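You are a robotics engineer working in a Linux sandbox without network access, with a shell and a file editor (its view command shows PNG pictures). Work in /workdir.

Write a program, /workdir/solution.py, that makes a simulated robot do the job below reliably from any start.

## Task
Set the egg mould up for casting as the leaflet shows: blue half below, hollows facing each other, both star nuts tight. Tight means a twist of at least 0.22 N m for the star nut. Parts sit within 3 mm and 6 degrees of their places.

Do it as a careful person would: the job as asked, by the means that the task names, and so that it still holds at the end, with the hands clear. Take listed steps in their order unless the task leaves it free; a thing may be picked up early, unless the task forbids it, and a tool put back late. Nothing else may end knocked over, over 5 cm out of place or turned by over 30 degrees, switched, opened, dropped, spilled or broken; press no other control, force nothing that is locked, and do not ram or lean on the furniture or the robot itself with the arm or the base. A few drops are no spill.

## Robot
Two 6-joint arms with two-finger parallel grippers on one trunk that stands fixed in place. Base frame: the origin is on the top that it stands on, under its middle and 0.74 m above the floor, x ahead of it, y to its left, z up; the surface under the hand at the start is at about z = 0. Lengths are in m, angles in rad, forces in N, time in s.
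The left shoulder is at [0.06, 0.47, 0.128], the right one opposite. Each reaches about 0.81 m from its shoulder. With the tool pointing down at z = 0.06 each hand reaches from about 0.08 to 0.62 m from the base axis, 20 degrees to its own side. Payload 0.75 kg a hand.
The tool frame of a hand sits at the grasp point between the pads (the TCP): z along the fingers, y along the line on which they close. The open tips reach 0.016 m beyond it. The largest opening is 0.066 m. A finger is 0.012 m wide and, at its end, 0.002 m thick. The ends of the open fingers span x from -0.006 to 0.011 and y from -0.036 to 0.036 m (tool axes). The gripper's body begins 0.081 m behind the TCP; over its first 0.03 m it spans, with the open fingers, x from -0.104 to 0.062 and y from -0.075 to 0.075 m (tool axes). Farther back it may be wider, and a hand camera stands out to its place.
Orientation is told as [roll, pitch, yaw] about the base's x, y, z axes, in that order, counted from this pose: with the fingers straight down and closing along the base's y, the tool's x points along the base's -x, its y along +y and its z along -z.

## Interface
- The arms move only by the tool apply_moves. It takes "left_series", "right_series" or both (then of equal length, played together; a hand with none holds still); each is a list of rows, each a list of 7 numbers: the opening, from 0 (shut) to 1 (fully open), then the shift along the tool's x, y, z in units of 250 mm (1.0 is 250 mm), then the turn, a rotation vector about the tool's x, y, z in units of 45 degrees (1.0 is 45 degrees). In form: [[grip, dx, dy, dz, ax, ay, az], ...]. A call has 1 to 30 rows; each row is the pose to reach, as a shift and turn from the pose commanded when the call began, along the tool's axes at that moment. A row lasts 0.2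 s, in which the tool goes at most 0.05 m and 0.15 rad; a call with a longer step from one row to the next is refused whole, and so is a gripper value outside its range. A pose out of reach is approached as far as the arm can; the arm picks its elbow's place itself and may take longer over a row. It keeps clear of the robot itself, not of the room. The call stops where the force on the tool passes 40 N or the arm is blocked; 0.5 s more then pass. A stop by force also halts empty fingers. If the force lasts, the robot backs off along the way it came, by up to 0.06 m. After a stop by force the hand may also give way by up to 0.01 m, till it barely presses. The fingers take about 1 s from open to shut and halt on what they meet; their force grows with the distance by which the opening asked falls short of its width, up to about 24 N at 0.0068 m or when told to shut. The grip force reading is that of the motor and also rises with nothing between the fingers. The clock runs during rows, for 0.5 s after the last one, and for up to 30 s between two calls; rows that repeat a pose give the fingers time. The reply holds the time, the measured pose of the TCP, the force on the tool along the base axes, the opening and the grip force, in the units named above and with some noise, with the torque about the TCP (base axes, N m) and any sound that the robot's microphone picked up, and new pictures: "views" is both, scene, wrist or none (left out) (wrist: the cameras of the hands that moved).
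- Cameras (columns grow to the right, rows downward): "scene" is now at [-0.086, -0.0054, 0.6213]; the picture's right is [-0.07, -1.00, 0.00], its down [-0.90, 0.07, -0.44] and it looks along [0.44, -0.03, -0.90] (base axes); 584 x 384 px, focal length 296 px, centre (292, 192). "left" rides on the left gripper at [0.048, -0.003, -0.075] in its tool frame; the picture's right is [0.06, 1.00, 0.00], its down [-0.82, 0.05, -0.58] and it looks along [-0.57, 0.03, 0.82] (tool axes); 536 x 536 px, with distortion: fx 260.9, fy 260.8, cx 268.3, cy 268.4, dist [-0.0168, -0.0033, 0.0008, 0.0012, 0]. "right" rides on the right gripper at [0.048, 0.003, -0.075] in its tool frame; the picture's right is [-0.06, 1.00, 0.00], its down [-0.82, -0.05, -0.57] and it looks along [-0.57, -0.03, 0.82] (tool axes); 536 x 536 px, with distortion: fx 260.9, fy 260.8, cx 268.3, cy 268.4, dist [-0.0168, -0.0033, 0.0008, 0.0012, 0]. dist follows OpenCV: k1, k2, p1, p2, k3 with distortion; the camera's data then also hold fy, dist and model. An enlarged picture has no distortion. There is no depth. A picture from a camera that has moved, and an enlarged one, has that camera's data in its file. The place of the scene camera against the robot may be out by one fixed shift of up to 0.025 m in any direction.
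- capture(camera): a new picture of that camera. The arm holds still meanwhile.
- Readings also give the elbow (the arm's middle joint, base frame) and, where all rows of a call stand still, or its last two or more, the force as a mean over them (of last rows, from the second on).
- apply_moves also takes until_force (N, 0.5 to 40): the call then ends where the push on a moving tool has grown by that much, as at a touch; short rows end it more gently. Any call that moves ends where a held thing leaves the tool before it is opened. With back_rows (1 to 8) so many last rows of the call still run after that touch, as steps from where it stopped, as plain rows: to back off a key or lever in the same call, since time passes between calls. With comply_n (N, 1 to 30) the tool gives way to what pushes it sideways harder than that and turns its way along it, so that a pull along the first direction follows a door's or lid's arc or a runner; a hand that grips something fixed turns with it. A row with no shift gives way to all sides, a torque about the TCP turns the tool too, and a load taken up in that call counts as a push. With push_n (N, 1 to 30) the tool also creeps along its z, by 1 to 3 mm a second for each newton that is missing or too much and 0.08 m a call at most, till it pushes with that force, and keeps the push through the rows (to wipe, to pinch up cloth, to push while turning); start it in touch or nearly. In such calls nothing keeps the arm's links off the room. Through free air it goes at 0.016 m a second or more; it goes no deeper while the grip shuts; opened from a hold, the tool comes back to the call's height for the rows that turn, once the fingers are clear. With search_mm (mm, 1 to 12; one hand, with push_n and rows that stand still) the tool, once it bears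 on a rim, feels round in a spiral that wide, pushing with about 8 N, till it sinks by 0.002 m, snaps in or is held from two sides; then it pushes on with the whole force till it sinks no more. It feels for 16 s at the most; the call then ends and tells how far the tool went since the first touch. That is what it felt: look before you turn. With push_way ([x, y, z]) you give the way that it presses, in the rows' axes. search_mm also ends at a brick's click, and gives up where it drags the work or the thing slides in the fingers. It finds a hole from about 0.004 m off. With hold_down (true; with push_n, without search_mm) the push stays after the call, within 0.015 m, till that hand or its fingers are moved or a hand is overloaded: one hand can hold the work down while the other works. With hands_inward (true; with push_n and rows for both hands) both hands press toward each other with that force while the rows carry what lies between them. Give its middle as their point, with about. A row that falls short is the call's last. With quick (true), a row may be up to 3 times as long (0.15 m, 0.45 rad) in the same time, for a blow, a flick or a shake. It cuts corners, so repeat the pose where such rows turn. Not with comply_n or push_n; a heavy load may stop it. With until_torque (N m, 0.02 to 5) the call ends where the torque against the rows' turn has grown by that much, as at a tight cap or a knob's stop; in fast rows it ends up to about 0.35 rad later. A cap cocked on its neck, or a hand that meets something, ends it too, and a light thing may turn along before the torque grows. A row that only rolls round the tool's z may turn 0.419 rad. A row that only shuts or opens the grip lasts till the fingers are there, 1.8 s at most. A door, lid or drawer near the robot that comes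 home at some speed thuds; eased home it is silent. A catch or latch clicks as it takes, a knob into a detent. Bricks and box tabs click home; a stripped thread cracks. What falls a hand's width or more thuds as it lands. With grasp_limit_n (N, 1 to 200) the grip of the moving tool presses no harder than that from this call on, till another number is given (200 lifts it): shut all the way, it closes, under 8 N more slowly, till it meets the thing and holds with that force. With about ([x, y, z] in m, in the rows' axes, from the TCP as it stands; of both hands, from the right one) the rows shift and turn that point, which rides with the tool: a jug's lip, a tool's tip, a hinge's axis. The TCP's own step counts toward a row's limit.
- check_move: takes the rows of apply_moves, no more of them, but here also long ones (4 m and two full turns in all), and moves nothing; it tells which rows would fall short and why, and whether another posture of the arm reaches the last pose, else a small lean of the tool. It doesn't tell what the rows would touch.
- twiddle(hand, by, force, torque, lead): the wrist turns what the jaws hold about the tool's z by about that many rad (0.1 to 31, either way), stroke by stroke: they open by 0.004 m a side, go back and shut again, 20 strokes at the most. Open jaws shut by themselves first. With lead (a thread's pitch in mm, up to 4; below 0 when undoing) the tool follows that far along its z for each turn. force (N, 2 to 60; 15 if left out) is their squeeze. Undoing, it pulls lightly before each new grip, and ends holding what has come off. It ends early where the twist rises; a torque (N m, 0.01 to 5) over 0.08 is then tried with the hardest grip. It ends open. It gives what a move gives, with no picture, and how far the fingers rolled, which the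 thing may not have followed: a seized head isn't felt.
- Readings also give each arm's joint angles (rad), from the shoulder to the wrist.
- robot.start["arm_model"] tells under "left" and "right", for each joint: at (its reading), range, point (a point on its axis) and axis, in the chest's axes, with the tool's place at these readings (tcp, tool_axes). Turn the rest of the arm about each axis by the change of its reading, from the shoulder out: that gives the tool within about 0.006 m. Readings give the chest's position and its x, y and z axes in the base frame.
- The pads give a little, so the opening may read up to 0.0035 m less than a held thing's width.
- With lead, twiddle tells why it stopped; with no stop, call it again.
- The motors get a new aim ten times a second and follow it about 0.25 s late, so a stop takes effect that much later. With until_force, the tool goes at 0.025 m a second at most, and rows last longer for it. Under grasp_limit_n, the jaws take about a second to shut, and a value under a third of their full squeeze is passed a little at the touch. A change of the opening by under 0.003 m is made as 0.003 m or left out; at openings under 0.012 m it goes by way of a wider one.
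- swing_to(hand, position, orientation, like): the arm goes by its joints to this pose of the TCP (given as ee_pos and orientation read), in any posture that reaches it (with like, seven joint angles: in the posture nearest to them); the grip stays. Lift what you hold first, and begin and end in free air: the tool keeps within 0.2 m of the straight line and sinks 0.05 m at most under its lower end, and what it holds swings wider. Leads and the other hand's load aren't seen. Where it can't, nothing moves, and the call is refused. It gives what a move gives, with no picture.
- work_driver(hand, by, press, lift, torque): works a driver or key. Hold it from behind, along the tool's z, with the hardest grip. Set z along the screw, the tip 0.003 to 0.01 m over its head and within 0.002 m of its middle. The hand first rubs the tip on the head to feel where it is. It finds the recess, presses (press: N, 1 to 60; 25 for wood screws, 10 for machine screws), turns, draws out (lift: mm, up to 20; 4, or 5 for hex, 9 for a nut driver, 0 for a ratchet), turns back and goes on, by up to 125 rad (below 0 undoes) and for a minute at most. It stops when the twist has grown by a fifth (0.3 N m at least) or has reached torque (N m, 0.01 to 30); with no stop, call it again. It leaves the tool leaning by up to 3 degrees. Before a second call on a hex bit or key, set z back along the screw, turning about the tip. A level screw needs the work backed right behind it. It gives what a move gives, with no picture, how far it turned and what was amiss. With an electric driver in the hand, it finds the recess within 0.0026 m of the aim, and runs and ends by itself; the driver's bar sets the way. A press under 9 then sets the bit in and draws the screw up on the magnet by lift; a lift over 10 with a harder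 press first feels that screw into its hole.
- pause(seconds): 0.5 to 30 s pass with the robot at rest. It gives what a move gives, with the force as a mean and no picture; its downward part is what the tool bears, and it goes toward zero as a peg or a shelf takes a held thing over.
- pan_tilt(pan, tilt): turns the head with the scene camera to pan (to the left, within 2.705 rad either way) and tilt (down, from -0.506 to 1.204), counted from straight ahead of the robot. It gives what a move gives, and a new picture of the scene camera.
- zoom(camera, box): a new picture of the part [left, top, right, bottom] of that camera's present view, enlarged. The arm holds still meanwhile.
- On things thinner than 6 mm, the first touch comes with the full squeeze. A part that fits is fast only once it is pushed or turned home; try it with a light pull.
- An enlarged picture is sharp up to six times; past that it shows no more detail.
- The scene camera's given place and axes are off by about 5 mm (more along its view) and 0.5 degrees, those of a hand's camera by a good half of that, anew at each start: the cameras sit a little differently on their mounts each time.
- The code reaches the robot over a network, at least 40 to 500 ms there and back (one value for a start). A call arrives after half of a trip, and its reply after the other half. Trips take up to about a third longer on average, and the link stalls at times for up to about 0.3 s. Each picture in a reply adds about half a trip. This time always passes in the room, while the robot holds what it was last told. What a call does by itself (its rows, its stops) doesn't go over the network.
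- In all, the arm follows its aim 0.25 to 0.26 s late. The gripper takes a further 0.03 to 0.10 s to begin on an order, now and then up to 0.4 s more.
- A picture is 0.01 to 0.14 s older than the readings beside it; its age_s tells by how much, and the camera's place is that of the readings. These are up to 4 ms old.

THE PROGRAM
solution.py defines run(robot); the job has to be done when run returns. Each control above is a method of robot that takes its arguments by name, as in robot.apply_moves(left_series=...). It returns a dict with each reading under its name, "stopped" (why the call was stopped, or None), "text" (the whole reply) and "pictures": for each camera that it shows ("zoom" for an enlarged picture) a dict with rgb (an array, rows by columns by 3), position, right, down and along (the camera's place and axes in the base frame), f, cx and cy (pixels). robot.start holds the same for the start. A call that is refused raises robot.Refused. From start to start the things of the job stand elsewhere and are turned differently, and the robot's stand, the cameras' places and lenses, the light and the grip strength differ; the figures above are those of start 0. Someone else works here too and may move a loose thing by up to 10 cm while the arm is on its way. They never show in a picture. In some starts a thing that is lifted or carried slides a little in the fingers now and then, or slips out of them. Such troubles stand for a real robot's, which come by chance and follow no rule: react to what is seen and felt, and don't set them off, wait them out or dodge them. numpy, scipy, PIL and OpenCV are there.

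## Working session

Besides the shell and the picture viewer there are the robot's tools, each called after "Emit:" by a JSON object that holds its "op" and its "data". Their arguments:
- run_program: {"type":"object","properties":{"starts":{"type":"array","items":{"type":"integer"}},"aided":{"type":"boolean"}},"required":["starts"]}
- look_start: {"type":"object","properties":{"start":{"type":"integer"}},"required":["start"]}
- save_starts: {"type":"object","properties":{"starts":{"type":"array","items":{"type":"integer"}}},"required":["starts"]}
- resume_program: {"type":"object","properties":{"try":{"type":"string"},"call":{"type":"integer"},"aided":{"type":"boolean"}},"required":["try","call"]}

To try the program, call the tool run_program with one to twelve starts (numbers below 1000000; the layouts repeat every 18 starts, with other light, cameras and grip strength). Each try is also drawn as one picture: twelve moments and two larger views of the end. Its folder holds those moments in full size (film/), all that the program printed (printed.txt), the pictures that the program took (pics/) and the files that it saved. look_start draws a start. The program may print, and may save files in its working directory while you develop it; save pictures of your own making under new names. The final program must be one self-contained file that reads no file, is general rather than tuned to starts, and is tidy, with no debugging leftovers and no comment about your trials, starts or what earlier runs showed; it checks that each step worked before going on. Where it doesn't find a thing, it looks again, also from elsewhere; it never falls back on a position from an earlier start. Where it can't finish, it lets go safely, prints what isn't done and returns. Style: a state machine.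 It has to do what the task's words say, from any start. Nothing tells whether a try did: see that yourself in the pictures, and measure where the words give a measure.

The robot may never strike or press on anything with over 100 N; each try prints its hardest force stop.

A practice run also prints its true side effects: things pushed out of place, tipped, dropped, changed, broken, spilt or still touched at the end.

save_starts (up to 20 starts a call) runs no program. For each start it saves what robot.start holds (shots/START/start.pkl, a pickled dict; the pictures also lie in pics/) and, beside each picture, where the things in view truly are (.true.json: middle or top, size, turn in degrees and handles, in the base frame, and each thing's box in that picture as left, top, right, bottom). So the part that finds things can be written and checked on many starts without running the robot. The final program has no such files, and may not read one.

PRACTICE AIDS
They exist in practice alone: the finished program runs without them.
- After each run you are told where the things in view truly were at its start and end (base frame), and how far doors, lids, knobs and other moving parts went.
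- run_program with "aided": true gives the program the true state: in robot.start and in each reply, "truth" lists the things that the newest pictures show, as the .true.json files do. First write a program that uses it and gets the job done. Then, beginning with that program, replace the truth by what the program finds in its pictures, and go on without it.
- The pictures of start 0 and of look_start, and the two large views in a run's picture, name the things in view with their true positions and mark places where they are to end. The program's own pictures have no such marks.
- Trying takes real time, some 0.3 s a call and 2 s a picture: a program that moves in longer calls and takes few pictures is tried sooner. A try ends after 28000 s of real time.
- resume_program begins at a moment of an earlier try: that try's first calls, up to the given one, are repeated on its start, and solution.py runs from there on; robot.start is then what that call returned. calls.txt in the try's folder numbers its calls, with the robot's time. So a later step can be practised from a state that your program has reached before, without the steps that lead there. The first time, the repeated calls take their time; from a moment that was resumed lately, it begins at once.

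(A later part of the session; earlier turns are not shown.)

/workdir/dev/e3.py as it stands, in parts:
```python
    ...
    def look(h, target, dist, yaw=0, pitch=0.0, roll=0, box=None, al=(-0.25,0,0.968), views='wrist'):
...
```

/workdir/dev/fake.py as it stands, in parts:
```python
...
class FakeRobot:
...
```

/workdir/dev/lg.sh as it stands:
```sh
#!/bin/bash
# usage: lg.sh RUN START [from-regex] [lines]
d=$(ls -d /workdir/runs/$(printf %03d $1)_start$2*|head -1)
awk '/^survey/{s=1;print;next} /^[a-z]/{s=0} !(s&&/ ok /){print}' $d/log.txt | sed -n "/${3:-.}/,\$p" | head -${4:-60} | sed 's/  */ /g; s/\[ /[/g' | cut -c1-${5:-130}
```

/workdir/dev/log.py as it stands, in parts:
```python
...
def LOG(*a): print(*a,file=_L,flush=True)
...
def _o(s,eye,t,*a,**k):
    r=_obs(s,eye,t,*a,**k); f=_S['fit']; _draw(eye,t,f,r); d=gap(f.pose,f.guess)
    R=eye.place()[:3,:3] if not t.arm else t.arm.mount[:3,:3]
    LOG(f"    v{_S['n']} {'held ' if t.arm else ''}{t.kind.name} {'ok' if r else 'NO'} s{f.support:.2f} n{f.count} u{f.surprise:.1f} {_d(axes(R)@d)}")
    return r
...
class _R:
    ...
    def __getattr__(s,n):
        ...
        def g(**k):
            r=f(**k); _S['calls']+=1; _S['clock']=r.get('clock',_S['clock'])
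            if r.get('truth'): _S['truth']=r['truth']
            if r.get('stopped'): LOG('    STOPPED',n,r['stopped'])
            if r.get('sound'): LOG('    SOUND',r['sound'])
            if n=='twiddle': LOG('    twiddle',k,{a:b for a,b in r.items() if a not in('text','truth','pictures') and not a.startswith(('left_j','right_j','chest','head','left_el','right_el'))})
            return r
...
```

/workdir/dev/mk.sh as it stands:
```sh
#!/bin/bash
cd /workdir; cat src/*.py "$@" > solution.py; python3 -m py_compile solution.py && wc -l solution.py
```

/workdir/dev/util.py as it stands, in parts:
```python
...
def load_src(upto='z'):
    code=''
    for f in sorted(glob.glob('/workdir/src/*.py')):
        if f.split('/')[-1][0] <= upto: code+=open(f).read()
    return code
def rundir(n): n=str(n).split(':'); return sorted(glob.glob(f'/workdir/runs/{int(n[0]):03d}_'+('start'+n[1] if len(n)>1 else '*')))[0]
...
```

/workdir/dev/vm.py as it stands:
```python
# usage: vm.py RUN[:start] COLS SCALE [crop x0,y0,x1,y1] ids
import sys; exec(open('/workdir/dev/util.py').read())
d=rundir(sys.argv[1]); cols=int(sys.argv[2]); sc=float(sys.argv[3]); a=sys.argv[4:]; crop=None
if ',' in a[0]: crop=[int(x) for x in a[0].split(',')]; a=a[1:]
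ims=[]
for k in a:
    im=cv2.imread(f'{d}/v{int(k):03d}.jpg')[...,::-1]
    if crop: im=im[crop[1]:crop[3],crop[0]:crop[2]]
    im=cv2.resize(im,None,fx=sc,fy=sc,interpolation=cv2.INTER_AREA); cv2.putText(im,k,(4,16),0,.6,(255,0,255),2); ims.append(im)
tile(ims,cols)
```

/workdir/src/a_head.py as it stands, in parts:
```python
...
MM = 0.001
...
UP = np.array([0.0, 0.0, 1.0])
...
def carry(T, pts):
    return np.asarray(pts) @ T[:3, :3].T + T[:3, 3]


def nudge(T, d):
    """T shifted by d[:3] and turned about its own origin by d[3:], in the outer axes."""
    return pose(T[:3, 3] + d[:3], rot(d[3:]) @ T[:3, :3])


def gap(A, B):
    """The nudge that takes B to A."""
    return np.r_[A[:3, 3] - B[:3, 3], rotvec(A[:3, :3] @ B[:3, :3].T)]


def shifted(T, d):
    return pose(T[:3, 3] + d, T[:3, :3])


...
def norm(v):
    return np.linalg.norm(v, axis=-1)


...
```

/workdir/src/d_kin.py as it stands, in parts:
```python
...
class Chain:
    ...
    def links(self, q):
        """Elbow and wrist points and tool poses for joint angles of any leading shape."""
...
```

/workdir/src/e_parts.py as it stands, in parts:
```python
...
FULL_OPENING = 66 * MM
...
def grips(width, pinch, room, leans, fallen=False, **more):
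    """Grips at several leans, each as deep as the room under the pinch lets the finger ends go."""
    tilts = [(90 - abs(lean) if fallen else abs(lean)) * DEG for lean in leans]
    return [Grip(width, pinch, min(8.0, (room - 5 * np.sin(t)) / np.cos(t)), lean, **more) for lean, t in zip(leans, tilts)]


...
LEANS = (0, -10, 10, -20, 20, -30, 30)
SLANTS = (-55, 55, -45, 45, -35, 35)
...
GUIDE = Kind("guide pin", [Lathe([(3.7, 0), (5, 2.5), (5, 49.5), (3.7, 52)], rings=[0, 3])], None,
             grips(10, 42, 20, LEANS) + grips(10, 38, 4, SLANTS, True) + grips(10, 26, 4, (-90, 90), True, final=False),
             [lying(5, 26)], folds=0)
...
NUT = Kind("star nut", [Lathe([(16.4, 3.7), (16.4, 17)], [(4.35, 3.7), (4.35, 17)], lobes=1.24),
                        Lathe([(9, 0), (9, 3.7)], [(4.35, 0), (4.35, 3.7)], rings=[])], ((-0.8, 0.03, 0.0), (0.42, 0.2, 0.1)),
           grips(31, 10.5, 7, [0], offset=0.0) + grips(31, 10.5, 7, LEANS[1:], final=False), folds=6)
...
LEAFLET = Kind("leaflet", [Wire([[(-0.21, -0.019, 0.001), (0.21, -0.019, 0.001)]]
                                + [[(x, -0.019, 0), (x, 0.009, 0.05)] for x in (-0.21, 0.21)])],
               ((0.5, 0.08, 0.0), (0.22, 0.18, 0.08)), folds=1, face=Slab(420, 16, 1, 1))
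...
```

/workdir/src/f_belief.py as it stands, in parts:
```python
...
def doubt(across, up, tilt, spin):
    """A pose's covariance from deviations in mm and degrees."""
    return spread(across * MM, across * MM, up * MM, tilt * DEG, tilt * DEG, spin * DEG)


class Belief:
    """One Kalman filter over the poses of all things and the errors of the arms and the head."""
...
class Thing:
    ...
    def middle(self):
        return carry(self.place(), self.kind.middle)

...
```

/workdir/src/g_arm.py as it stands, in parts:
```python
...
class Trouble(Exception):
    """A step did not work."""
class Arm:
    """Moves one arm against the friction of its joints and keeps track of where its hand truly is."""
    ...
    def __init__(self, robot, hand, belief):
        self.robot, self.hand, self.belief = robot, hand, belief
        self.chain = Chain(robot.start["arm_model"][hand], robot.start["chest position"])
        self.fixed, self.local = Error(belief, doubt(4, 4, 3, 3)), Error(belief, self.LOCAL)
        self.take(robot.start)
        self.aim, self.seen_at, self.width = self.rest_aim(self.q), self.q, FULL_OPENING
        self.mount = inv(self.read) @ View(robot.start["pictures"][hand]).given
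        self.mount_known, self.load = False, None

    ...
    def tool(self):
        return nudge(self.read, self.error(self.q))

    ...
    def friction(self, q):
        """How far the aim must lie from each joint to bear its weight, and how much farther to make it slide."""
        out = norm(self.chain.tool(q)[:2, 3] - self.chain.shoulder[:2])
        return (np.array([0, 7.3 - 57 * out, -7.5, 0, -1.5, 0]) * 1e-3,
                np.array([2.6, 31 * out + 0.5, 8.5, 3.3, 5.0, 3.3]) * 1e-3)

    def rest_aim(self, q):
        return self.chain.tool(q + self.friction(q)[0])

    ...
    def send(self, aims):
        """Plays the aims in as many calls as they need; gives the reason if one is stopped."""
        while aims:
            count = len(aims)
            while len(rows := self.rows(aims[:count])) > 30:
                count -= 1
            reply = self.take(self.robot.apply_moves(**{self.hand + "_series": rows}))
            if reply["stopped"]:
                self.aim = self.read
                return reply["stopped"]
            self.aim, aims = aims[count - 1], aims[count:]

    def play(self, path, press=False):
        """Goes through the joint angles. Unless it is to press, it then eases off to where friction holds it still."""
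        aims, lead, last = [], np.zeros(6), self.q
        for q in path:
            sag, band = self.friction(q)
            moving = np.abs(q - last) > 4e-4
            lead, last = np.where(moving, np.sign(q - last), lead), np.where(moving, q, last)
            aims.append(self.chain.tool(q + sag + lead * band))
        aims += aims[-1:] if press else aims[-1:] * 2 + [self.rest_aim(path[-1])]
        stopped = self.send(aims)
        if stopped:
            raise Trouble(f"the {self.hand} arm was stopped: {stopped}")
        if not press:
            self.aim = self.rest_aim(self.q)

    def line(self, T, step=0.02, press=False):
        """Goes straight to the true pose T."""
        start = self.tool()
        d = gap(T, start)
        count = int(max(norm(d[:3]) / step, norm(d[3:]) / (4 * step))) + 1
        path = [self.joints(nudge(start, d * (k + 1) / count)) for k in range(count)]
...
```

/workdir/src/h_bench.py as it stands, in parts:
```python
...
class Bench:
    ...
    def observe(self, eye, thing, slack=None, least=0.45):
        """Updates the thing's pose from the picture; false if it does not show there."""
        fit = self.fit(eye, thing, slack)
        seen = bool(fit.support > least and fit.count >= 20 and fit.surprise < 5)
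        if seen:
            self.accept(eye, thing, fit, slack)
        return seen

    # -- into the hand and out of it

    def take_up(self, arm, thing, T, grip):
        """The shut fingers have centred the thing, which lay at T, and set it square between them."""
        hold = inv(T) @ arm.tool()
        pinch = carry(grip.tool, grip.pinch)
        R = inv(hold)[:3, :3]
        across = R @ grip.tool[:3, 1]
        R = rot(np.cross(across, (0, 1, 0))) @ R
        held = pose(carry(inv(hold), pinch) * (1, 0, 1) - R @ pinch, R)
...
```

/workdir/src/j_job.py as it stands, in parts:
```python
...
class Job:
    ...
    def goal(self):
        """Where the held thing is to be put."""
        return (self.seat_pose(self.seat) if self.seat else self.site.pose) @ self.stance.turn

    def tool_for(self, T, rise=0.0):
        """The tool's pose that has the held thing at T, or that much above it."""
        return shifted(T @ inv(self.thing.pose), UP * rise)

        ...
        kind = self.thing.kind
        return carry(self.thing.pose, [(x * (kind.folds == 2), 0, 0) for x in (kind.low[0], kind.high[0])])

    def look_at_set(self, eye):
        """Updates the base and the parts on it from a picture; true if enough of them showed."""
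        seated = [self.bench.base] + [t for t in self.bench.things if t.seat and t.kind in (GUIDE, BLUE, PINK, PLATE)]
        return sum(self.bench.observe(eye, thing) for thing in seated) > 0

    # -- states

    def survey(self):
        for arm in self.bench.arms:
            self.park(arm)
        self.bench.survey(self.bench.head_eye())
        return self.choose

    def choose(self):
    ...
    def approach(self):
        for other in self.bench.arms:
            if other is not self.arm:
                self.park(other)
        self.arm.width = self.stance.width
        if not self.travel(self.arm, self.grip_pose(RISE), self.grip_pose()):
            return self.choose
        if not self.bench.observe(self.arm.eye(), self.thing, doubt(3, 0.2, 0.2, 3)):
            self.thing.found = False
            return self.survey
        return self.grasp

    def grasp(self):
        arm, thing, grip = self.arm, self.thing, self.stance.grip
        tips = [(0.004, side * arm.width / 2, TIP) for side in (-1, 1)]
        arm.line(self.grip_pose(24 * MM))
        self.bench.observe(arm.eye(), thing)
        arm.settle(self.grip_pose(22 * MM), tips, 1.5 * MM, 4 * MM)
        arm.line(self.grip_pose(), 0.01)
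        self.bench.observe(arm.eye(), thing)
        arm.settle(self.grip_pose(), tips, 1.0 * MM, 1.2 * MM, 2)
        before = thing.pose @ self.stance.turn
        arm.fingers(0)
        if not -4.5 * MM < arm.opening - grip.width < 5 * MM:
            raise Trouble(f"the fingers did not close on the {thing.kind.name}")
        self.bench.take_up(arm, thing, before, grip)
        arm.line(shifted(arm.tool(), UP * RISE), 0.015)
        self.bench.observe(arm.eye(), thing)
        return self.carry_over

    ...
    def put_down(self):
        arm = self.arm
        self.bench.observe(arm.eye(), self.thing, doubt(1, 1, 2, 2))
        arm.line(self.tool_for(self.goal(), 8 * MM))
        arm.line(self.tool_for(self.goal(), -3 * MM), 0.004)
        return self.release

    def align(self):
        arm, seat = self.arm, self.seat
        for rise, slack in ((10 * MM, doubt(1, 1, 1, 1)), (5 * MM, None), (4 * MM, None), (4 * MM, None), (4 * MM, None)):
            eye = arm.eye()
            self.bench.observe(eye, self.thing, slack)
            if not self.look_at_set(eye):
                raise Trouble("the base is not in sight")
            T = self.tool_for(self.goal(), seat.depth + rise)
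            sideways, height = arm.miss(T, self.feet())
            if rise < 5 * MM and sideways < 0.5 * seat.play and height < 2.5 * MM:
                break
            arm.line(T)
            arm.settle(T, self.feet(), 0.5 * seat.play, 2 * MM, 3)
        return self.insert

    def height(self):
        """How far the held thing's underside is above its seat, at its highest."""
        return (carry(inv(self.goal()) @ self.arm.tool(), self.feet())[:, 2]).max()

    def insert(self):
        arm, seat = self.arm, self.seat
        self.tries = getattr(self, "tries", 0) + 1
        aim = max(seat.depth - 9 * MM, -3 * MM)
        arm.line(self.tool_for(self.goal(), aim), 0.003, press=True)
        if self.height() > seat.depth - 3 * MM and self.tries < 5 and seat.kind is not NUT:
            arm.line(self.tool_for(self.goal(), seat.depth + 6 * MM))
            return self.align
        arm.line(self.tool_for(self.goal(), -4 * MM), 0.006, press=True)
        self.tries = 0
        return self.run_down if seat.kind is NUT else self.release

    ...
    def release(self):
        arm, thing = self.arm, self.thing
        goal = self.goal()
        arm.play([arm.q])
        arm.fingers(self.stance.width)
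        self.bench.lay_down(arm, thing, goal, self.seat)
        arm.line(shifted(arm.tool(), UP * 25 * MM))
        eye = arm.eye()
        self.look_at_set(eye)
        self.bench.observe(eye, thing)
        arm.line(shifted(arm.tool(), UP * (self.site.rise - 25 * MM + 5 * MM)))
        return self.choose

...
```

```bash
cd /workdir && cat > dev/t22.py <<'E'
UPTO='g'; exec(open('/workdir/dev/fake.py').read())
np.set_printoptions(precision=1,floatmode='fixed')
D={n:pickle.load(open(rundir(f'11:{n}')+'/data.pkl','rb')) for n in (0,1,3,4)}
ch=Arm(FakeRobot(0),'right',Belief()).chain
for r in (0.36,0.53,0.6,0.56):
  for n in D:
    X=[x for x in D[n] if x[0]==r]
    d=np.array([x[3]-x[2] for x in X]); res=np.array([x[3]-x[4] for x in X]); s=np.sign(d)*(abs(d)>4e-4)
    mv=np.array([x[4]-x[2] for x in X]); band=np.array([x[6] for x in X])
    off=np.cumsum(res,0)+s*band
    o=[]
    for j in range(6):
        m=abs(mv[:,j])>1.5e-3; sm=np.sign(mv[m,j]); A=np.c_[np.ones(m.sum()),sm]; c=np.linalg.lstsq(A,off[m,j],rcond=None)[0]
        o.append((c[1],np.std(off[m,j]-A@c),m.mean()*1e-3))
    o=np.array(o).T*1e3; print(r,n,'band',o[0],'sd',o[1],'moved',o[2])
X=[x for x in D[0] if x[0]==0.53][16:40]
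for x in X: print((x[3]-x[2])*1e3,(x[4]-x[2])*1e3)
E
python3 dev/t22.py
```

```text
0.36 0 band [ 2.7 11.1  7.8  2.4  3.2  2.6] sd [1.8 1.9 2.4 2.0 2.8 3.0] moved [0.8 0.9 0.9 0.9 0.9 1.0]
0.36 1 band [ 2.8 10.3  6.4  3.3  3.0  3.2] sd [2.5 2.1 3.4 2.3 3.1 3.8] moved [0.8 0.8 0.9 0.8 0.9 0.9]
0.36 3 band [ 2.7 10.4  8.4  2.7  4.2  2.3] sd [1.4 1.8 2.0 1.8 1.7 2.8] moved [0.7 0.9 0.9 0.9 0.9 1.0]
0.36 4 band [ 2.0 11.2  8.1  2.2  4.0  1.6] sd [1.2 1.6 2.1 1.7 2.0 2.7] moved [0.9 0.9 0.9 0.9 1.0 1.0]
0.53 0 band [ 2.3 15.5  6.1  2.4  3.2  2.5] sd [1.1 3.0 4.5 1.6 3.5 2.3] moved [0.7 1.0 1.0 0.9 1.0 0.8]
0.53 1 band [ 2.4 15.9  5.7  2.7  2.7  2.8] sd [1.5 3.5 6.3 1.3 4.2 2.1] moved [0.7 1.0 1.0 0.9 1.0 0.9]
0.53 3 band [ 2.5 15.3  6.7  2.5  2.7  2.4] sd [1.2 2.7 4.5 1.5 2.8 2.7] moved [0.7 1.0 1.0 0.9 1.0 1.0]
0.53 4 band [ 1.7 15.8  5.4  2.1  2.5  2.2] sd [1.3 3.1 4.3 1.9 4.2 2.4] moved [0.8 0.9 1.0 0.8 1.0 0.8]
0.6 0 band [ 2.1 16.1  5.8  2.1  1.7  2.3] sd [1.7 3.6 5.2 2.5 4.2 3.6] moved [0.6 1.0 0.9 0.9 1.0 0.9]
0.6 1 band [ 2.6 16.0  4.1  2.3  1.4  2.3] sd [1.6 5.4 7.7 1.9 5.6 3.4] moved [0.7 1.0 1.0 0.9 1.0 0.9]
0.6 3 band [ 2.3 15.9  5.4  2.5  1.8  1.3] sd [1.2 3.0 4.6 1.8 4.1 2.8] moved [0.8 1.0 1.0 0.9 1.0 0.8]
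0.6 4 band [ 1.9 17.2  6.0  2.6  2.6  1.7] sd [1.3 2.6 3.1 2.3 4.2 2.9] moved [0.8 1.0 1.0 0.9 1.0 0.9]
0.56 0 band [ 2.3 13.9  7.3  0.3  3.4  0.1] sd [1.2 1.8 3.1 7.6 4.0 8.3] moved [0.8 1.0 0.9 1.0 1.0 1.0]
0.56 1 band [ 2.4 13.9  6.7 -1.8  2.8 -0.1] sd [2.2 2.8 3.9 8.1 3.8 9.0] moved [0.9 0.9 0.9 1.0 0.9 1.0]
0.56 3 band [ 2.1 12.9  7.9  1.0  2.5  0.7] sd [1.1 1.2 2.4 6.5 4.1 7.3] moved [0.7 1.0 0.9 1.0 1.0 1.0]
0.56 4 band [ 2.1 14.4  7.6  2.4  3.0  4.1] sd [1.2 1.0 2.3 7.8 3.3 8.1] moved [0.8 0.9 0.9 0.9 1.0 1.0]
[ 1.2  7.0 -9.8 -0.3 14.2  3.2] [  0.5  15.4 -27.2  -1.5  29.2   2.6]
[  0.7   9.4 -14.0  -5.9   2.9   5.3] [  1.2   9.9 -11.3  -8.9  -1.2   0.9]
[  1.0 -14.5  26.0   0.2 -18.3  -0.1] [ -0.3 -14.1  31.4   2.7 -18.0   0.9]
[  1.8  16.4 -31.1   7.5  15.6  -4.9] [  4.6  11.8 -33.8   7.8  16.0  -2.2]
[ -8.1 -16.7  44.0  -9.5 -27.0  -4.7] [-12.3 -17.4  48.4  -7.8 -35.3 -10.5]
[ 11.2  19.0 -53.6   4.0  51.5  10.7] [ 14.2  28.3 -70.2   1.4  64.3  14.2]
[ -7.5 -20.5  42.1   3.3 -34.7  -5.6] [ -8.8 -27.2  54.8   3.7 -44.9  -8.8]
[ -4.5  10.8 -22.7   4.4  19.9  -1.6] [ -0.1  14.5 -30.6   2.7  27.9   0.1]
[-2.5  7.8 -9.8 -5.2  1.0 -3.0] [-7.2  7.7 -6.1 -5.0 -1.0 -2.5]
[  9.4 -19.9  33.5   2.1 -14.0  -2.8] [ 13.0 -23.3  37.5   4.3 -19.9  -0.9]
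[ -6.9  18.2 -30.9  -1.2  14.1  -9.0] [ -8.6  23.2 -32.9  -0.7  15.2  -9.5]
[  4.0 -11.2  10.7  -9.4  -5.4  14.6] [  5.1 -17.1  12.0  -9.8  -6.0  13.8]
[ -2.3  16.5 -20.2  16.8   7.2  -1.0] [ -2.5  19.9 -25.9  17.2  14.3  -2.7]
[ -1.1  -5.4  11.8 -11.2 -10.7   1.6] [ -0.6  -8.6  17.8 -12.8 -15.1   5.8]
[ 4.6 -2.9  0.1 -1.5  9.5  7.5] [ 4.0 -7.5  5.0 -2.7  3.3  5.8]
[-2.0  6.0 -5.9  7.0  2.0 -5.3] [ -3.4  14.7 -16.0  10.5   9.3  -9.9]
[-1.0 -6.4  1.7  5.7  3.5 -0.2] [-0.6 -4.5  2.7  5.2  6.9  4.7]
[  5.0   4.0  -5.4 -19.7  -9.1  -1.8] [  3.6   5.9 -10.2 -19.1 -12.9  -2.3]
[-3.8 -6.0 10.3  8.5  4.9  7.8] [ -2.0 -11.4  15.2   7.8   5.0   7.3]
[  1.0 -17.4  43.7  -1.5 -42.5  -2.4] [  0.2 -14.5  45.0  -3.6 -42.7  -4.8]
[  4.2  11.2 -28.7   7.2  25.5  -1.0] [  4.9  11.1 -29.0  11.0  24.9  -0.9]
[  1.4  -6.6  -1.6 -15.3  14.4   3.7] [  0.7  -8.7  -1.6 -16.7  13.9   8.1]
[ -6.8  20.7 -27.9  10.0  13.4 -15.4] [ -7.3  18.1 -26.3  11.3  16.6 -16.7]
[ 9.9 -1.2 -3.1 -4.5 -1.6  6.3] [10.5 -1.3 -6.1 -6.3 -1.8  9.1]
```

```bash
cd /workdir && python3 - <<'E'
s=open('src/g_arm.py').read()
old=s[s.index("        out = norm(self.chain.tool(q)"):s.index("    def rest_aim")]
new='''        _, wrist, T = self.chain.links(q)
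        out = norm((0.75 * wrist + 0.25 * T[:3, 3] - self.chain.shoulder)[:2])
        return (np.array([0, 7.3 - 57 * out, -7.5, 0, -1.5, 0]) * 1e-3,
                np.array([2.3, 29.5 * out, 6.8, 2.4, 3.0, 2.4]) * 1e-3)

'''
s=s.replace(old,new)
s=s.replace('''        if not press:
            self.aim = self.rest_aim(self.q)
''','''        if not press:
            self.landings += 1
            self.aim = nudge(self.aim, gap(self.read, self.chain.tool(path[-1])) * max(1 / self.landings, 0.15))

    def lose_aim(self):
        """After a move that the robot steered itself, the aim is learnt anew from where the next moves land."""
        self.aim, self.landings = self.rest_aim(self.q), 0
''')
s=s.replace('''                self.aim = self.read
''','''                self.lose_aim()
''')
s=s.replace('''        self.aim, self.seen_at, self.width = self.rest_aim(self.q), self.q, FULL_OPENING
''','''        self.lose_aim()
        self.seen_at, self.width = self.q, FULL_OPENING
''')
open('src/g_arm.py','w').write(s)

s=open('src/e_parts.py').read()
s=s.replace("grips(10, 42, 20, LEANS) + grips(10, 38, 4, SLANTS, True)","grips(10, 42, 20, (0, -10, -20, -30)) + grips(10, 38, 4, (-55, -45, -35), True)")
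open('src/e_parts.py','w').write(s)

s=open('src/h_bench.py').read()
s=s.replace('''    # -- into the hand and out of it
''','''    def look(self, arm, focus=None, slack=None):
        """Updates all that is near the arm's camera, large things first, and gives those that showed."""
        eye = arm.eye()
        near = [t for t in self.things if t.found and t.kind is not LEAFLET
                and (t is focus or norm(t.middle() - arm.tool()[:3, 3]) < 0.1 + t.kind.radius)]
        return [t for t in sorted(near, key=lambda t: -t.kind.radius)
                if self.observe(eye, t, slack if t is focus else None if t.seat or t.arm else doubt(0.3, 0, 0, 0.1))]

    # -- into the hand and out of it
''')
open('src/h_bench.py','w').write(s)

s=open('src/j_job.py').read()
old=s[s.index("    def look_at_set"):s.index("    # -- states")]
s=s.replace(old,'')
s=s.replace("if not self.bench.observe(self.arm.eye(), self.thing, doubt(3, 0.2, 0.2, 3)):","if self.thing not in self.bench.look(self.arm, self.thing, doubt(2, 0.2, 0.2, 2)):")
s=s.replace("self.bench.observe(arm.eye(), thing)","self.bench.look(arm)")
s=s.replace("self.bench.observe(arm.eye(), self.thing, doubt(1, 1, 2, 2))","self.bench.look(arm, self.thing, doubt(1, 1, 2, 2))")
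s=s.replace('''            eye = arm.eye()
            self.bench.observe(eye, self.thing, slack)
            if not self.look_at_set(eye):
''','''            if not any(t.seat or t is self.bench.base for t in self.bench.look(arm, self.thing, slack)):
''')
s=s.replace('''        eye = arm.eye()
        self.look_at_set(eye)
        self.bench.observe(eye, thing)
        arm.line(shifted(arm.tool(), UP * (self.site.rise - 25 * MM + 5 * MM)))
''','''        self.bench.look(arm)
''').replace("arm.line(shifted(arm.tool(), UP * 25 * MM))","arm.line(shifted(arm.tool(), UP * 30 * MM))")
s=s.replace('''            self.thing.found = False
            return self.survey
''','''            self.thing.found = False
            self.troubles += 1
            return self.survey if self.troubles < 3 else None
''')
s=s.replace('''        arm.line(self.tool_for(self.goal(), -4 * MM), 0.006, press=True)
        self.tries = 0
''','''        arm.line(self.tool_for(self.goal(), -7 * MM if seat.kind is GUIDE else -4 * MM), 0.006, press=True)
        self.tries = 0
        if self.height() > 3 * MM and seat.kind is not NUT:
            raise Trouble("not home")
''')
open('src/j_job.py','w').write(s)
s=open('dev/log.py').read()
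s=s.replace("            if n=='twiddle'","            if n=='check_move' and any('short' in a for a in r): LOG('    CHECK',len(list(k.values())[0]),[b for a,b in r.items() if 'short' in a])\n            if n=='twiddle'")
s=s.replace('''    LOG(f"    v{_S['n']}''','''    if f.count>=20 or t.arm: LOG(f"    v{_S['n']}''')
open('dev/log.py','w').write(s)
E
python3 - <<'E'
exec(open('/workdir/dev/util.py').read()); exec(load_src('e'))
for g in GUIDE.grips[:4]:
    cam=carry(g.tool,(0.048,0,-0.075)); print(cam*1e3)
E
dev/mk.sh dev/log.py
```

```text
[-45.   0. 125.]
[-58.7291   0.     115.9249]
[-70.6738   0.     104.6036]
[-80.4711   0.      91.3801]
1555 solution.py
```

Emit:
{"op": "run_program", "data": {"starts": [0,12]}}

```text
start 0: the program ran to its end; ended at 185 s after 136 calls; force stops 0; side effects: em lower is still touched; em lower does not stay where it was left; picture: runs/012_start0/film.png
truly, at the start (base frame, m): lower mould half middle [0.22, 0.339, 0.011], turned -154.0 degrees; upper mould half middle [0.284, 0.201, 0.011], turned 14.0 degrees; clamp plate middle [0.43, -0.019, 0.005], turned -91.0 degrees; guide pin middle [0.281, -0.234, 0.03], turned -90.0 degrees; mould jacket middle [0.489, 0.295, 0.011], turned 0.0 degrees; spacer middle [0.171, -0.001, 0.005], turned -167.0 degrees; core pin middle [0.203, -0.063, 0.007], turned 72.0 degrees; pouring spout middle [0.183, -0.176, 0.025], turned -179.0 degrees; guide pin middle [0.335, -0.234, 0.03], turned -90.0 degrees; mould jacket middle [0.446, -0.356, 0.011], turned 90.0 degrees; spacer middle [0.091, -0.03, 0.005], turned 174.0 degrees; core pin middle [0.173, -0.281, 0.007], turned -112.0 degrees; pouring spout middle [0.371, -0.455, 0.025], turned 31.0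 degrees; star nut middle [0.187, 0.117, 0.009], turned 19.0 degrees; star nut middle [0.091, -0.156, 0.009], turned -68.0 degrees; mould base middle [0.323, -0.012, 0.049], turned -90.0 degrees
truly, at the end (base frame, m): lower mould half middle [0.324, -0.016, 0.056], turned -90.0 degrees; upper mould half middle [0.284, 0.201, 0.011], turned 14.0 degrees; clamp plate middle [0.43, -0.019, 0.005], turned -91.0 degrees; guide pin middle [0.304, -0.088, 0.025], turned 88.0 degrees; mould jacket middle [0.489, 0.295, 0.011], turned 0.0 degrees; spacer middle [0.171, -0.001, 0.005], turned -167.0 degrees; core pin middle [0.203, -0.063, 0.007], turned 72.0 degrees; pouring spout middle [0.183, -0.176, 0.025], turned -179.0 degrees; mould jacket middle [0.446, -0.356, 0.011], turned 90.0 degrees; spacer middle [0.091, -0.03, 0.005], turned 174.0 degrees; core pin middle [0.173, -0.281, 0.007], turned -112.0 degrees; pouring spout middle [0.371, -0.455, 0.025], turned 31.0 degrees; star nut middle [0.187, 0.117, 0.009], turned 19.0 degrees; star nut middle [0.091, -0.156, 0.009], turned -68.0 degrees; mould base middle [0.323, -0.012, 0.049], turned -90.0 degrees; leaflet middle [0.589, -0.035, 0.133], turned -89.0 degrees
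insert: not home

start 12: the program ran to its end; ended at 143 s after 87 calls; force stops 1, the hardest at 41 N; side effects: em lower is still touched; picture: runs/012_start12/film.png
truly, at the start (base frame, m): lower mould half middle [0.091, 0.14, 0.011], turned -96.0 degrees; upper mould half middle [0.307, 0.224, 0.011], turned -101.0 degrees; clamp plate middle [0.444, -0.19, 0.005], turned -88.0 degrees; guide pin middle [0.287, -0.337, 0.03], turned -91.0 degrees; mould jacket middle [0.462, 0.258, 0.011], turned -173.0 degrees; spacer middle [0.114, -0.083, 0.005], turned 41.0 degrees; core pin middle [0.071, -0.344, 0.007], turned -99.0 degrees; pouring spout middle [0.188, -0.22, 0.025], turned 175.0 degrees; guide pin middle [0.341, -0.338, 0.03], turned -91.0 degrees; mould jacket middle [0.499, -0.487, 0.011], turned -126.0 degrees; spacer middle [0.172, -0.031, 0.005], turned -53.0 degrees; core pin middle [0.211, -0.317, 0.007], turned -39.0 degrees; pouring spout middle [0.478, -0.257, 0.025], turned 87.0 degrees; star nut middle [0.56, 0.135, 0.009], turned 31.0 degrees; star nut middle [0.191, 0.046, 0.009], turned 88.0 degrees; long clock hand middle [0.371, 0.523, 0.005], turned -90.0 degrees
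truly, at the end (base frame, m): lower mould half middle [0.329, -0.108, 0.07], turned -91.0 degrees; upper mould half middle [0.307, 0.224, 0.011], turned -101.0 degrees; clamp plate middle [0.444, -0.19, 0.005], turned -88.0 degrees; guide pin middle [0.325, -0.185, 0.034], turned 44.0 degrees; mould jacket middle [0.462, 0.258, 0.011], turned -173.0 degrees; spacer middle [0.114, -0.083, 0.005], turned 41.0 degrees; core pin middle [0.071, -0.344, 0.007], turned -99.0 degrees; pouring spout middle [0.188, -0.22, 0.025], turned 175.0 degrees; mould jacket middle [0.499, -0.487, 0.011], turned -126.0 degrees; spacer middle [0.172, -0.031, 0.005], turned -53.0 degrees; core pin middle [0.211, -0.317, 0.007], turned -39.0 degrees; pouring spout middle [0.478, -0.257, 0.025], turned 87.0 degrees; star nut middle [0.56, 0.135, 0.009], turned 31.0 degrees; star nut middle [0.191, 0.046, 0.009], turned 88.0 degrees; mould base middle [0.323, -0.112, 0.049], turned -90.0 degrees; leaflet middle [0.628, -0.13, 0.133], turned -88.0 degrees
insert: the right arm was stopped: stopped in row 8 (right hand): the force on the tool passed its limit at 41 N (the readings are from after the stop); the commanded pose is now the measured one
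```

```bash
cd /workdir; dev/lg.sh 12 0 "^approach" 200 100 | grep -v "^ v.* ok .* u[01]\." | head -100; echo; dev/lg.sh 12 12 "^insert" 200 200 | grep -E "^[a-z]|height|press|CHECK|NO"
```

```text
approach #9 t8 right guide pin seat lean 0 [270.4 -229.4 30.0]
 v2 pin block ok s0.88 n194 u2.4 [-1.2 -1.3 1.2][-0.8 1.0 -0.3]
grasp #12 t27
 line [6.9 3.9 -20.8][1.7 -1.3 -4.3] left [-0.5 1.6 -0.5][0.3 0.0 0.2]
 line [-0.4 1.2 -24.1][0.4 0.2 0.2] left [-0.1 0.3 1.3][0.0 -0.1 0.0]
 v4 base ok s0.96 n34 u2.1 [1.6 0.3 0.2][0.2 -0.4 -0.0]
 line [0.9 -0.1 1.3][0.0 0.0 -0.1] left [0.4 0.4 0.7][-0.1 -0.1 -0.2]
 fingers 0 -> 8.9 moved [0.5 -0.4 0.0][-0.2 -0.1 -0.1]
 line [0.0 0.0 45.0][0.0 0.0 0.0] left [0.7 0.3 0.8][-0.0 0.1 -0.1]
carry_over #20 t36
align #22 t43
 v6 clamp plate ok s0.95 n186 u2.2 [1.5 1.1 -0.2][-0.2 -0.1 -0.2]
 line [0.9 -2.2 -8.6][0.1 1.7 0.2] left [-0.2 1.5 -1.1][0.3 0.2 0.2]
 line [-0.2 1.5 -1.1][0.3 0.2 0.2] left [-0.2 -0.3 -0.1][0.0 -0.1 0.0]
 line [0.2 0.0 -5.0][-0.0 -0.1 -0.0] left [0.3 1.1 0.0][0.1 -0.1 -0.0]
 line [0.3 1.1 0.0][0.1 -0.1 -0.0] left [0.2 -0.4 1.1][-0.0 0.0 -0.0]
insert #29 t49
 line [0.1 -0.5 -13.3][0.2 0.2 -0.1] left [-0.2 -3.1 -6.7][-0.5 0.2 -0.2] press
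 height 5.7
 line [-0.2 -3.1 8.3][-0.5 0.2 -0.2] left [0.6 0.7 0.9][0.1 -0.1 0.1]
align #31 t53
 line [1.7 -0.2 5.2][-0.2 0.9 0.0] left [-0.0 1.6 0.6][0.2 -0.1 0.2]
 line [-0.0 1.6 0.6][0.2 -0.1 0.2] left [0.2 0.1 -0.2][0.0 0.0 0.0]
 line [0.2 0.6 -5.4][0.6 0.4 0.1] left [0.7 -1.0 -0.3][0.0 0.3 0.0]
 line [0.7 -1.0 -0.3][0.0 0.3 0.0] left [0.5 0.3 0.4][0.2 0.1 0.0]
insert #38 t60
 line [0.3 0.2 -14.0][0.5 0.4 -0.0] left [-0.8 -2.6 -6.8][-0.7 0.3 -0.2] press
 height 5.8
 line [-0.8 -2.6 8.2][-0.7 0.3 -0.2] left [-1.7 0.7 0.7][-0.0 -0.1 0.1]
align #40 t63
 line [-1.4 0.4 4.0][1.5 0.9 0.1] left [-1.6 -0.6 -0.2][-0.3 0.2 0.0]
 line [-1.6 -0.6 -0.2][-0.3 0.2 0.0] left [0.1 1.1 -0.3][0.1 -0.1 0.1]
 line [0.1 1.1 -0.3][0.1 -0.1 0.1] left [-0.2 -0.5 1.0][-0.1 -0.0 -0.1]
 line [0.0 -0.3 -4.3][0.4 0.3 -0.1] left [-0.2 -0.5 -0.5][0.1 -0.0 -0.2]
insert #47 t70
 line [-0.1 -0.4 -14.1][-0.1 -0.1 -0.2] left [1.2 -3.6 -6.5][-0.8 0.4 -0.1] press
 height 5.5
 line [1.2 -3.6 8.5][-0.8 0.4 -0.1] left [0.7 -0.5 1.2][0.1 0.1 -0.0]
align #49 t74
 v15 held guide pin ok s0.80 n32 u2.3 [0.4 0.0 -0.9][0.1 2.4 -0.0]
 line [1.9 -1.9 4.4][1.6 1.8 -0.0] left [-0.4 -0.1 -0.0][-0.1 0.2 -0.2]
 line [0.1 -0.1 -5.1][0.3 0.5 -0.4] left [-0.0 -0.7 -0.5][0.1 0.2 -0.1]
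insert #54 t77
 line [0.2 -0.7 -13.9][0.3 0.3 -0.1] left [-0.5 -3.9 -6.2][-0.7 0.2 -0.2] press
 height 5.2
 line [-0.5 -3.9 8.8][-0.7 0.2 -0.2] left [-1.0 -1.2 0.0][0.2 0.1 0.0]
align #56 t81
 line [-0.3 -2.4 3.7][1.2 0.9 -0.0] left [0.4 -1.1 0.2][-0.3 -0.1 -0.2]
 line [0.4 -1.1 0.2][-0.3 -0.1 -0.2] left [-0.6 -0.5 -0.5][-0.1 0.2 -0.2]
 line [-0.6 -0.5 -0.5][-0.1 0.2 -0.2] left [1.4 2.0 1.6][0.4 -0.3 0.1]
 line [1.4 2.0 1.6][0.4 -0.3 0.1] left [0.7 1.1 0.7][0.2 -0.2 0.0]
 line [1.1 1.0 -4.1][0.5 0.2 -0.1] left [-1.0 -0.6 -0.7][-0.1 0.1 0.2]
 line [-1.0 -0.6 -0.7][-0.1 0.1 0.2] left [-0.3 -0.9 -0.4][-0.2 -0.0 -0.1]
 line [-0.3 -0.9 -0.4][-0.2 -0.0 -0.1] left [-0.1 0.3 0.4][-0.1 0.1 0.0]
insert #66 t92
 line [0.3 0.5 -13.5][0.1 0.2 0.0] left [-0.2 -0.8 -6.3][-0.3 0.0 0.1] press
 height 5.3
 line [-0.2 -0.8 -12.3][-0.3 0.0 0.1] left [-0.6 -3.7 -9.9][-1.2 0.5 0.2] press
 height 2.9
release #68 t95
 fingers 24 -> 23.7 moved [0.4 -0.4 0.0][-0.1 -0.1 0.0]
 line [0.0 0.0 30.0][0.0 0.0 0.0] left [-0.5 -1.0 0.1][-0.0 -0.0 0.0]
 v21 guide pin NO s0.17 n54 u1.3 [0.8 0.6 -0.0][0.1 -0.1 0.0]
approach #72 t99 right guide pin seat lean 20 [330.0 -230.1 29.2]
 v22 base ok s0.81 n98 u2.4 [7.2 -1.1 1.1][0.4 0.0 -0.4]
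 v22 pin block ok s0.90 n128 u2.4 [0.8 -0.5 1.2][-0.7 -0.5 -0.3]
grasp #75 t103
 line [2.9 0.1 -20.5][-0.2 -0.1 -0.7] left [-1.3 1.1 0.3][0.2 0.1 0.1]
 line [-1.2 0.9 -2.1][0.0 -0.1 0.1] left [-1.2 0.7 -0.7][-0.0 0.1 0.1]
 line [-1.2 0.7 -22.7][-0.0 0.1 0.1] left [0.7 -0.2 -1.4][-0.1 0.2 0.1]
 line [0.8 -0.1 -1.2][-0.3 -0.1 -0.0] left [0.3 0.3 0.2][0.1 0.0 0.1]
 fingers 0 -> 8.9 moved [0.1 -0.1 0.0][0.0 0.0 0.0]
 line [0.0 0.0 45.0][0.0 0.0 0.0] left [0.1 0.2 -0.1][0.0 -0.1 0.1]
 v25 base ok s0.83 n80 u4.0 [4.3 1.1 0.8][0.3 0.0 -0.2]
 v25 pin block ok s0.92 n128 u4.0 [-2.0 -0.5 0.6][-0.1 -0.1 0.7]
carry_over #84 t113
align #86 t117
 v26 base ok s0.86 n86 u2.1 [-1.7 -1.1 2.5][0.4 1.7 0.3]
 line [3.5 -2.1 -6.5][-0.2 1.5 -0.1] left [0.2 0.6 -0.3][0.0 -0.1 0.1]
 line [0.2 0.5 -5.2][-0.0 -0.2 -0.0] left [-0.8 -0.0 -0.2][0.2 0.1 -0.0]
 line [-0.8 -0.0 -0.2][0.2 0.1 -0.0] left [0.3 0.1 -0.8][-0.1 0.1 0.1]
insert #92 t122
 line [0.3 0.5 -14.9][-0.2 0.1 -0.0] left [-0.2 -0.3 -1.4][-0.1 -0.2 -0.1] press
 height 0.4
 line [-0.2 -0.3 -7.4][-0.1 -0.2 -0.1] left [-0.4 -0.5 -2.7][-0.1 0.0 0.0] press
 height -4.3
release #94 t125
 fingers 24 -> 23.7 moved [-0.8 0.6 0.4][0.2 0.2 -0.0]
 line [0.0 0.0 30.0][0.0 0.0 0.0] left [0.1 0.2 -1.1][-0.2 0.2 -0.0]
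 v29 guide pin ok s0.74 n54 u2.7 [-0.3 -0.9 -1.6][0.3 -0.1 0.0]
approach #98 t129 left blue half seat lean 10 [214.4 341.6 11.0]
grasp #102 t141
 line [1.2 -1.5 -21.0][-2.2 1.2 2.4] left [-0.1 1.0 -0.2][0.0 -0.0 -0.2]
 line [0.9 1.0 -23.9][0.0 -0.1 0.1] left [-1.3 0.9 -0.6][0.2 -0.1 -0.1]
 line [-0.5 1.5 -0.4][0.3 -0.2 0.1] left [-0.6 0.8 -0.5][0.1 -0.1 -0.0]
 fingers 0 -> 42.2 moved [0.0 0.1 -0.1][0.0 0.0 0.0]
 line [0.0 0.0 45.0][0.0 0.0 0.0] left [1.3 -0.4 1.3][0.0 -0.3 -0.0]
 v33 held blue half ok s0.93 n72 u3.1 [-4.4 0.0 2.0][0.4 -0.1 0.0]
carry_over #110 t150
 CHECK 30 ['row 21, 22, 23, 24, 25, 26, 27, 28, 29, 30 (row 21: joint 6 at its end (1 is at the shou

insert #27 t53
 line [-0.1 0.6 -14.5][-0.2 0.0 0.2] left [-0.2 -0.8 0.1][0.0 0.2 -0.2] press
 height -1.1
 line [-0.2 -0.8 -5.9][0.0 0.2 -0.2] left [-0.8 -1.0 -1.9][-0.2 0.1 -0.2] press
 height -5.1
release #29 t57
approach #33 t62 right guide pin seat lean 1 [339.7 -338.8 30.1]
grasp #36 t66
carry_over #43 t75
align #45 t81
insert #53 t90
 line [0.0 -0.3 -14.3][-0.3 -0.1 -0.1] left [0.9 -0.1 -0.3][-0.0 0.2 -0.1] press
 height -0.7
 line [0.9 -0.1 -6.3][-0.0 0.2 -0.1] left [0.4 -0.6 -3.5][-0.1 0.1 -0.3] press
 height -3.5
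release #55 t94
approach #59 t99 right blue half seat lean 20 [91.2 140.0 11.0]
grasp #63 t108
carry_over #72 t120
align #74 t125
insert #85 t138
 line [-0.2 0.1 -12.6][0.1 0.3 0.1] left [0.1 -0.6 -2.8][-0.3 0.3 -0.2] press
 height 38.3
end 87 142.9
```

```bash
cd /workdir && dev/lg.sh 12 0 "^approach #98" 40 260 | grep -E "blue|CHECK"; grep -E " v(3|4|5|6|7|8) .*guide" runs/012_start0/log.txt; python3 dev/vm.py 12:0 4 0.6 250,60,830,700 4 5 8 20 32 33 34 38
```

```text
approach #98 t129 left blue half seat lean 10 [214.4 341.6 11.0]
 v30 blue half ok s0.95 n98 u0.9 [-0.5 -4.1 -0.8][-2.1 1.2 2.0]
 v31 blue half ok s0.98 n82 u1.8 [1.1 0.1 0.4][-0.0 0.0 0.3]
 v32 blue half ok s0.98 n79 u1.5 [0.9 0.6 0.3][0.1 -0.1 0.2]
 v33 held blue half ok s0.93 n72 u3.1 [-4.4 0.0 2.0][0.4 -0.1 0.0]
 CHECK 30 ['row 21, 22, 23, 24, 25, 26, 27, 28, 29, 30 (row 21: joint 6 at its end (1 is at the shoulder); short by 0.002 m and 1.606 rad; another posture of the arm reaches the last pose)']
 v34 held blue half ok s0.91 n72 u0.4 [-0.4 0.0 0.3][0.0 -0.0 0.0]
 v35 held blue half ok s0.93 n72 u0.1 [-0.0 0.0 -0.0][-0.0 0.0 0.0]
 v36 held blue half ok s0.92 n72 u0.1 [-0.1 -0.0 -0.0][-0.0 0.0 -0.0]
 v37 held blue half ok s0.93 n72 u0.2 [-0.1 -0.0 -0.0][-0.0 0.0 -0.0]
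    v3 guide pin ok s0.55 n43 u1.0 [-0.4 -0.5  0.4][0.1 0.3 0.0]
    v3 guide pin ok s0.76 n47 u1.0 [ 0.2 -0.1 -0.2][0.3 0.3 0.0]
    v4 guide pin ok s0.68 n50 u0.6 [-0.0 -0.1  0.2][0.1 0.2 0.0]
    v4 guide pin ok s0.80 n47 u0.8 [ 0.5 -0.3 -0.3][-0.2  0.0 -0.0]
    v5 held guide pin ok s0.90 n30 u1.7 [-2.7  0.4  1.8][-0.7 -1.8 -0.0]
    v6 held guide pin ok s0.92 n30 u1.0 [-1.0 -0.3  1.1][ 0.4 -0.3  0.0]
    v7 held guide pin ok s0.88 n29 u0.3 [-0.0  0.0 -0.2][-0.1 -0.1 -0.0]
    v8 held guide pin ok s0.90 n30 u1.1 [ 0.8  0.1 -0.7][-0.0  0.5 -0.0]
```

View /workdir/tmp/a.png

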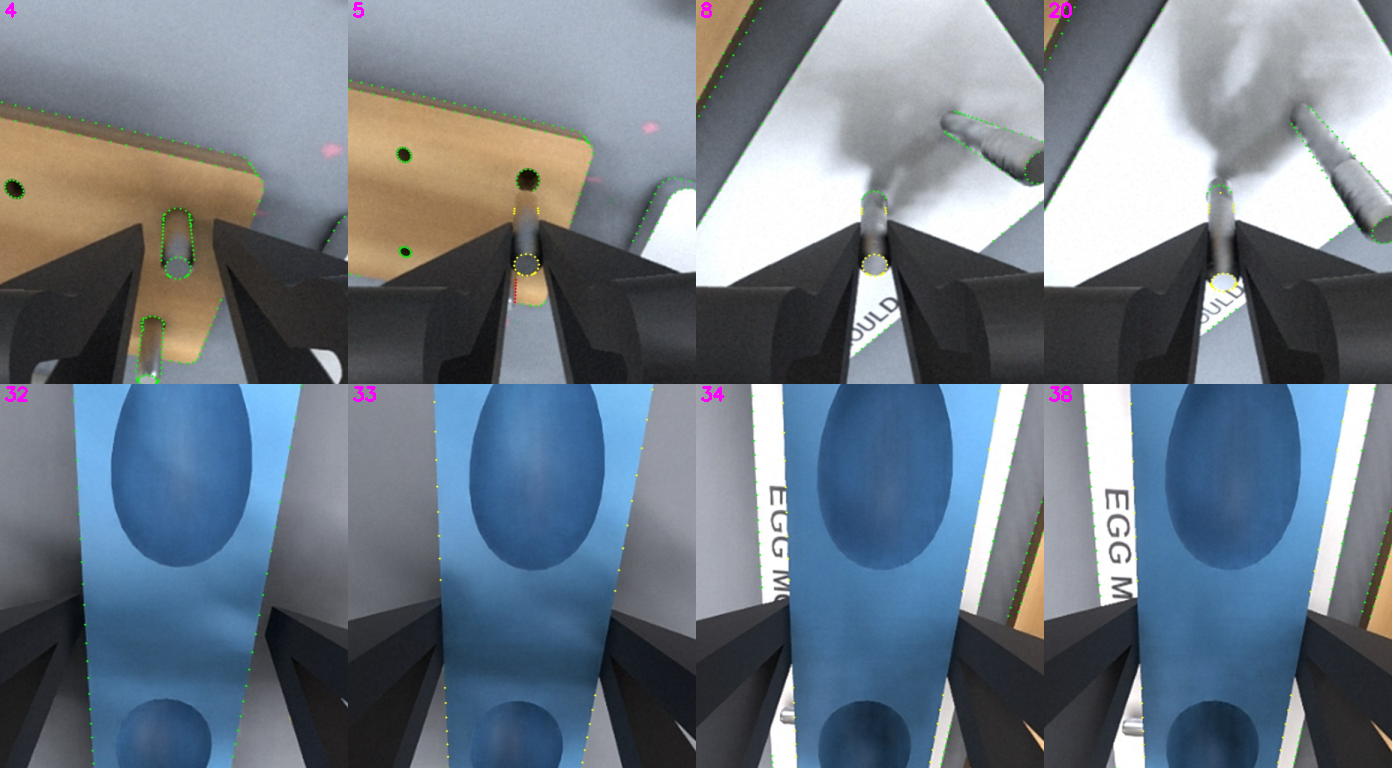

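```bash
cd /workdir && ls runs/012_start0/pics | grep png | tr '\n' ' ' | cut -c1-900; python3 dev/vm.py 12:0 2 0.7 32 33
```

```text
000_left.png 000_right.png 000_scene.png 004_scene.png 005_zoom.png 006_zoom.png 007_zoom.png 008_zoom.png 009_zoom.png 010_zoom.png 014_right.png 017_right.png 019_right.png 024_right.png 028_right.png 031_right.png 035_right.png 039_right.png 042_right.png 046_right.png 050_right.png 054_right.png 057_right.png 060_right.png 063_right.png 065_right.png 069_right.png 075_right.png 079_right.png 087_right.png 090_right.png 093_right.png 096_right.png 101_right.png 104_right.png 107_right.png 110_right.png 117_right.png 122_left.png 125_left.png 127_left.png 131_left.png 136_left.png 142_left.png 148_left.png 153_left.png 159_left.png 
```

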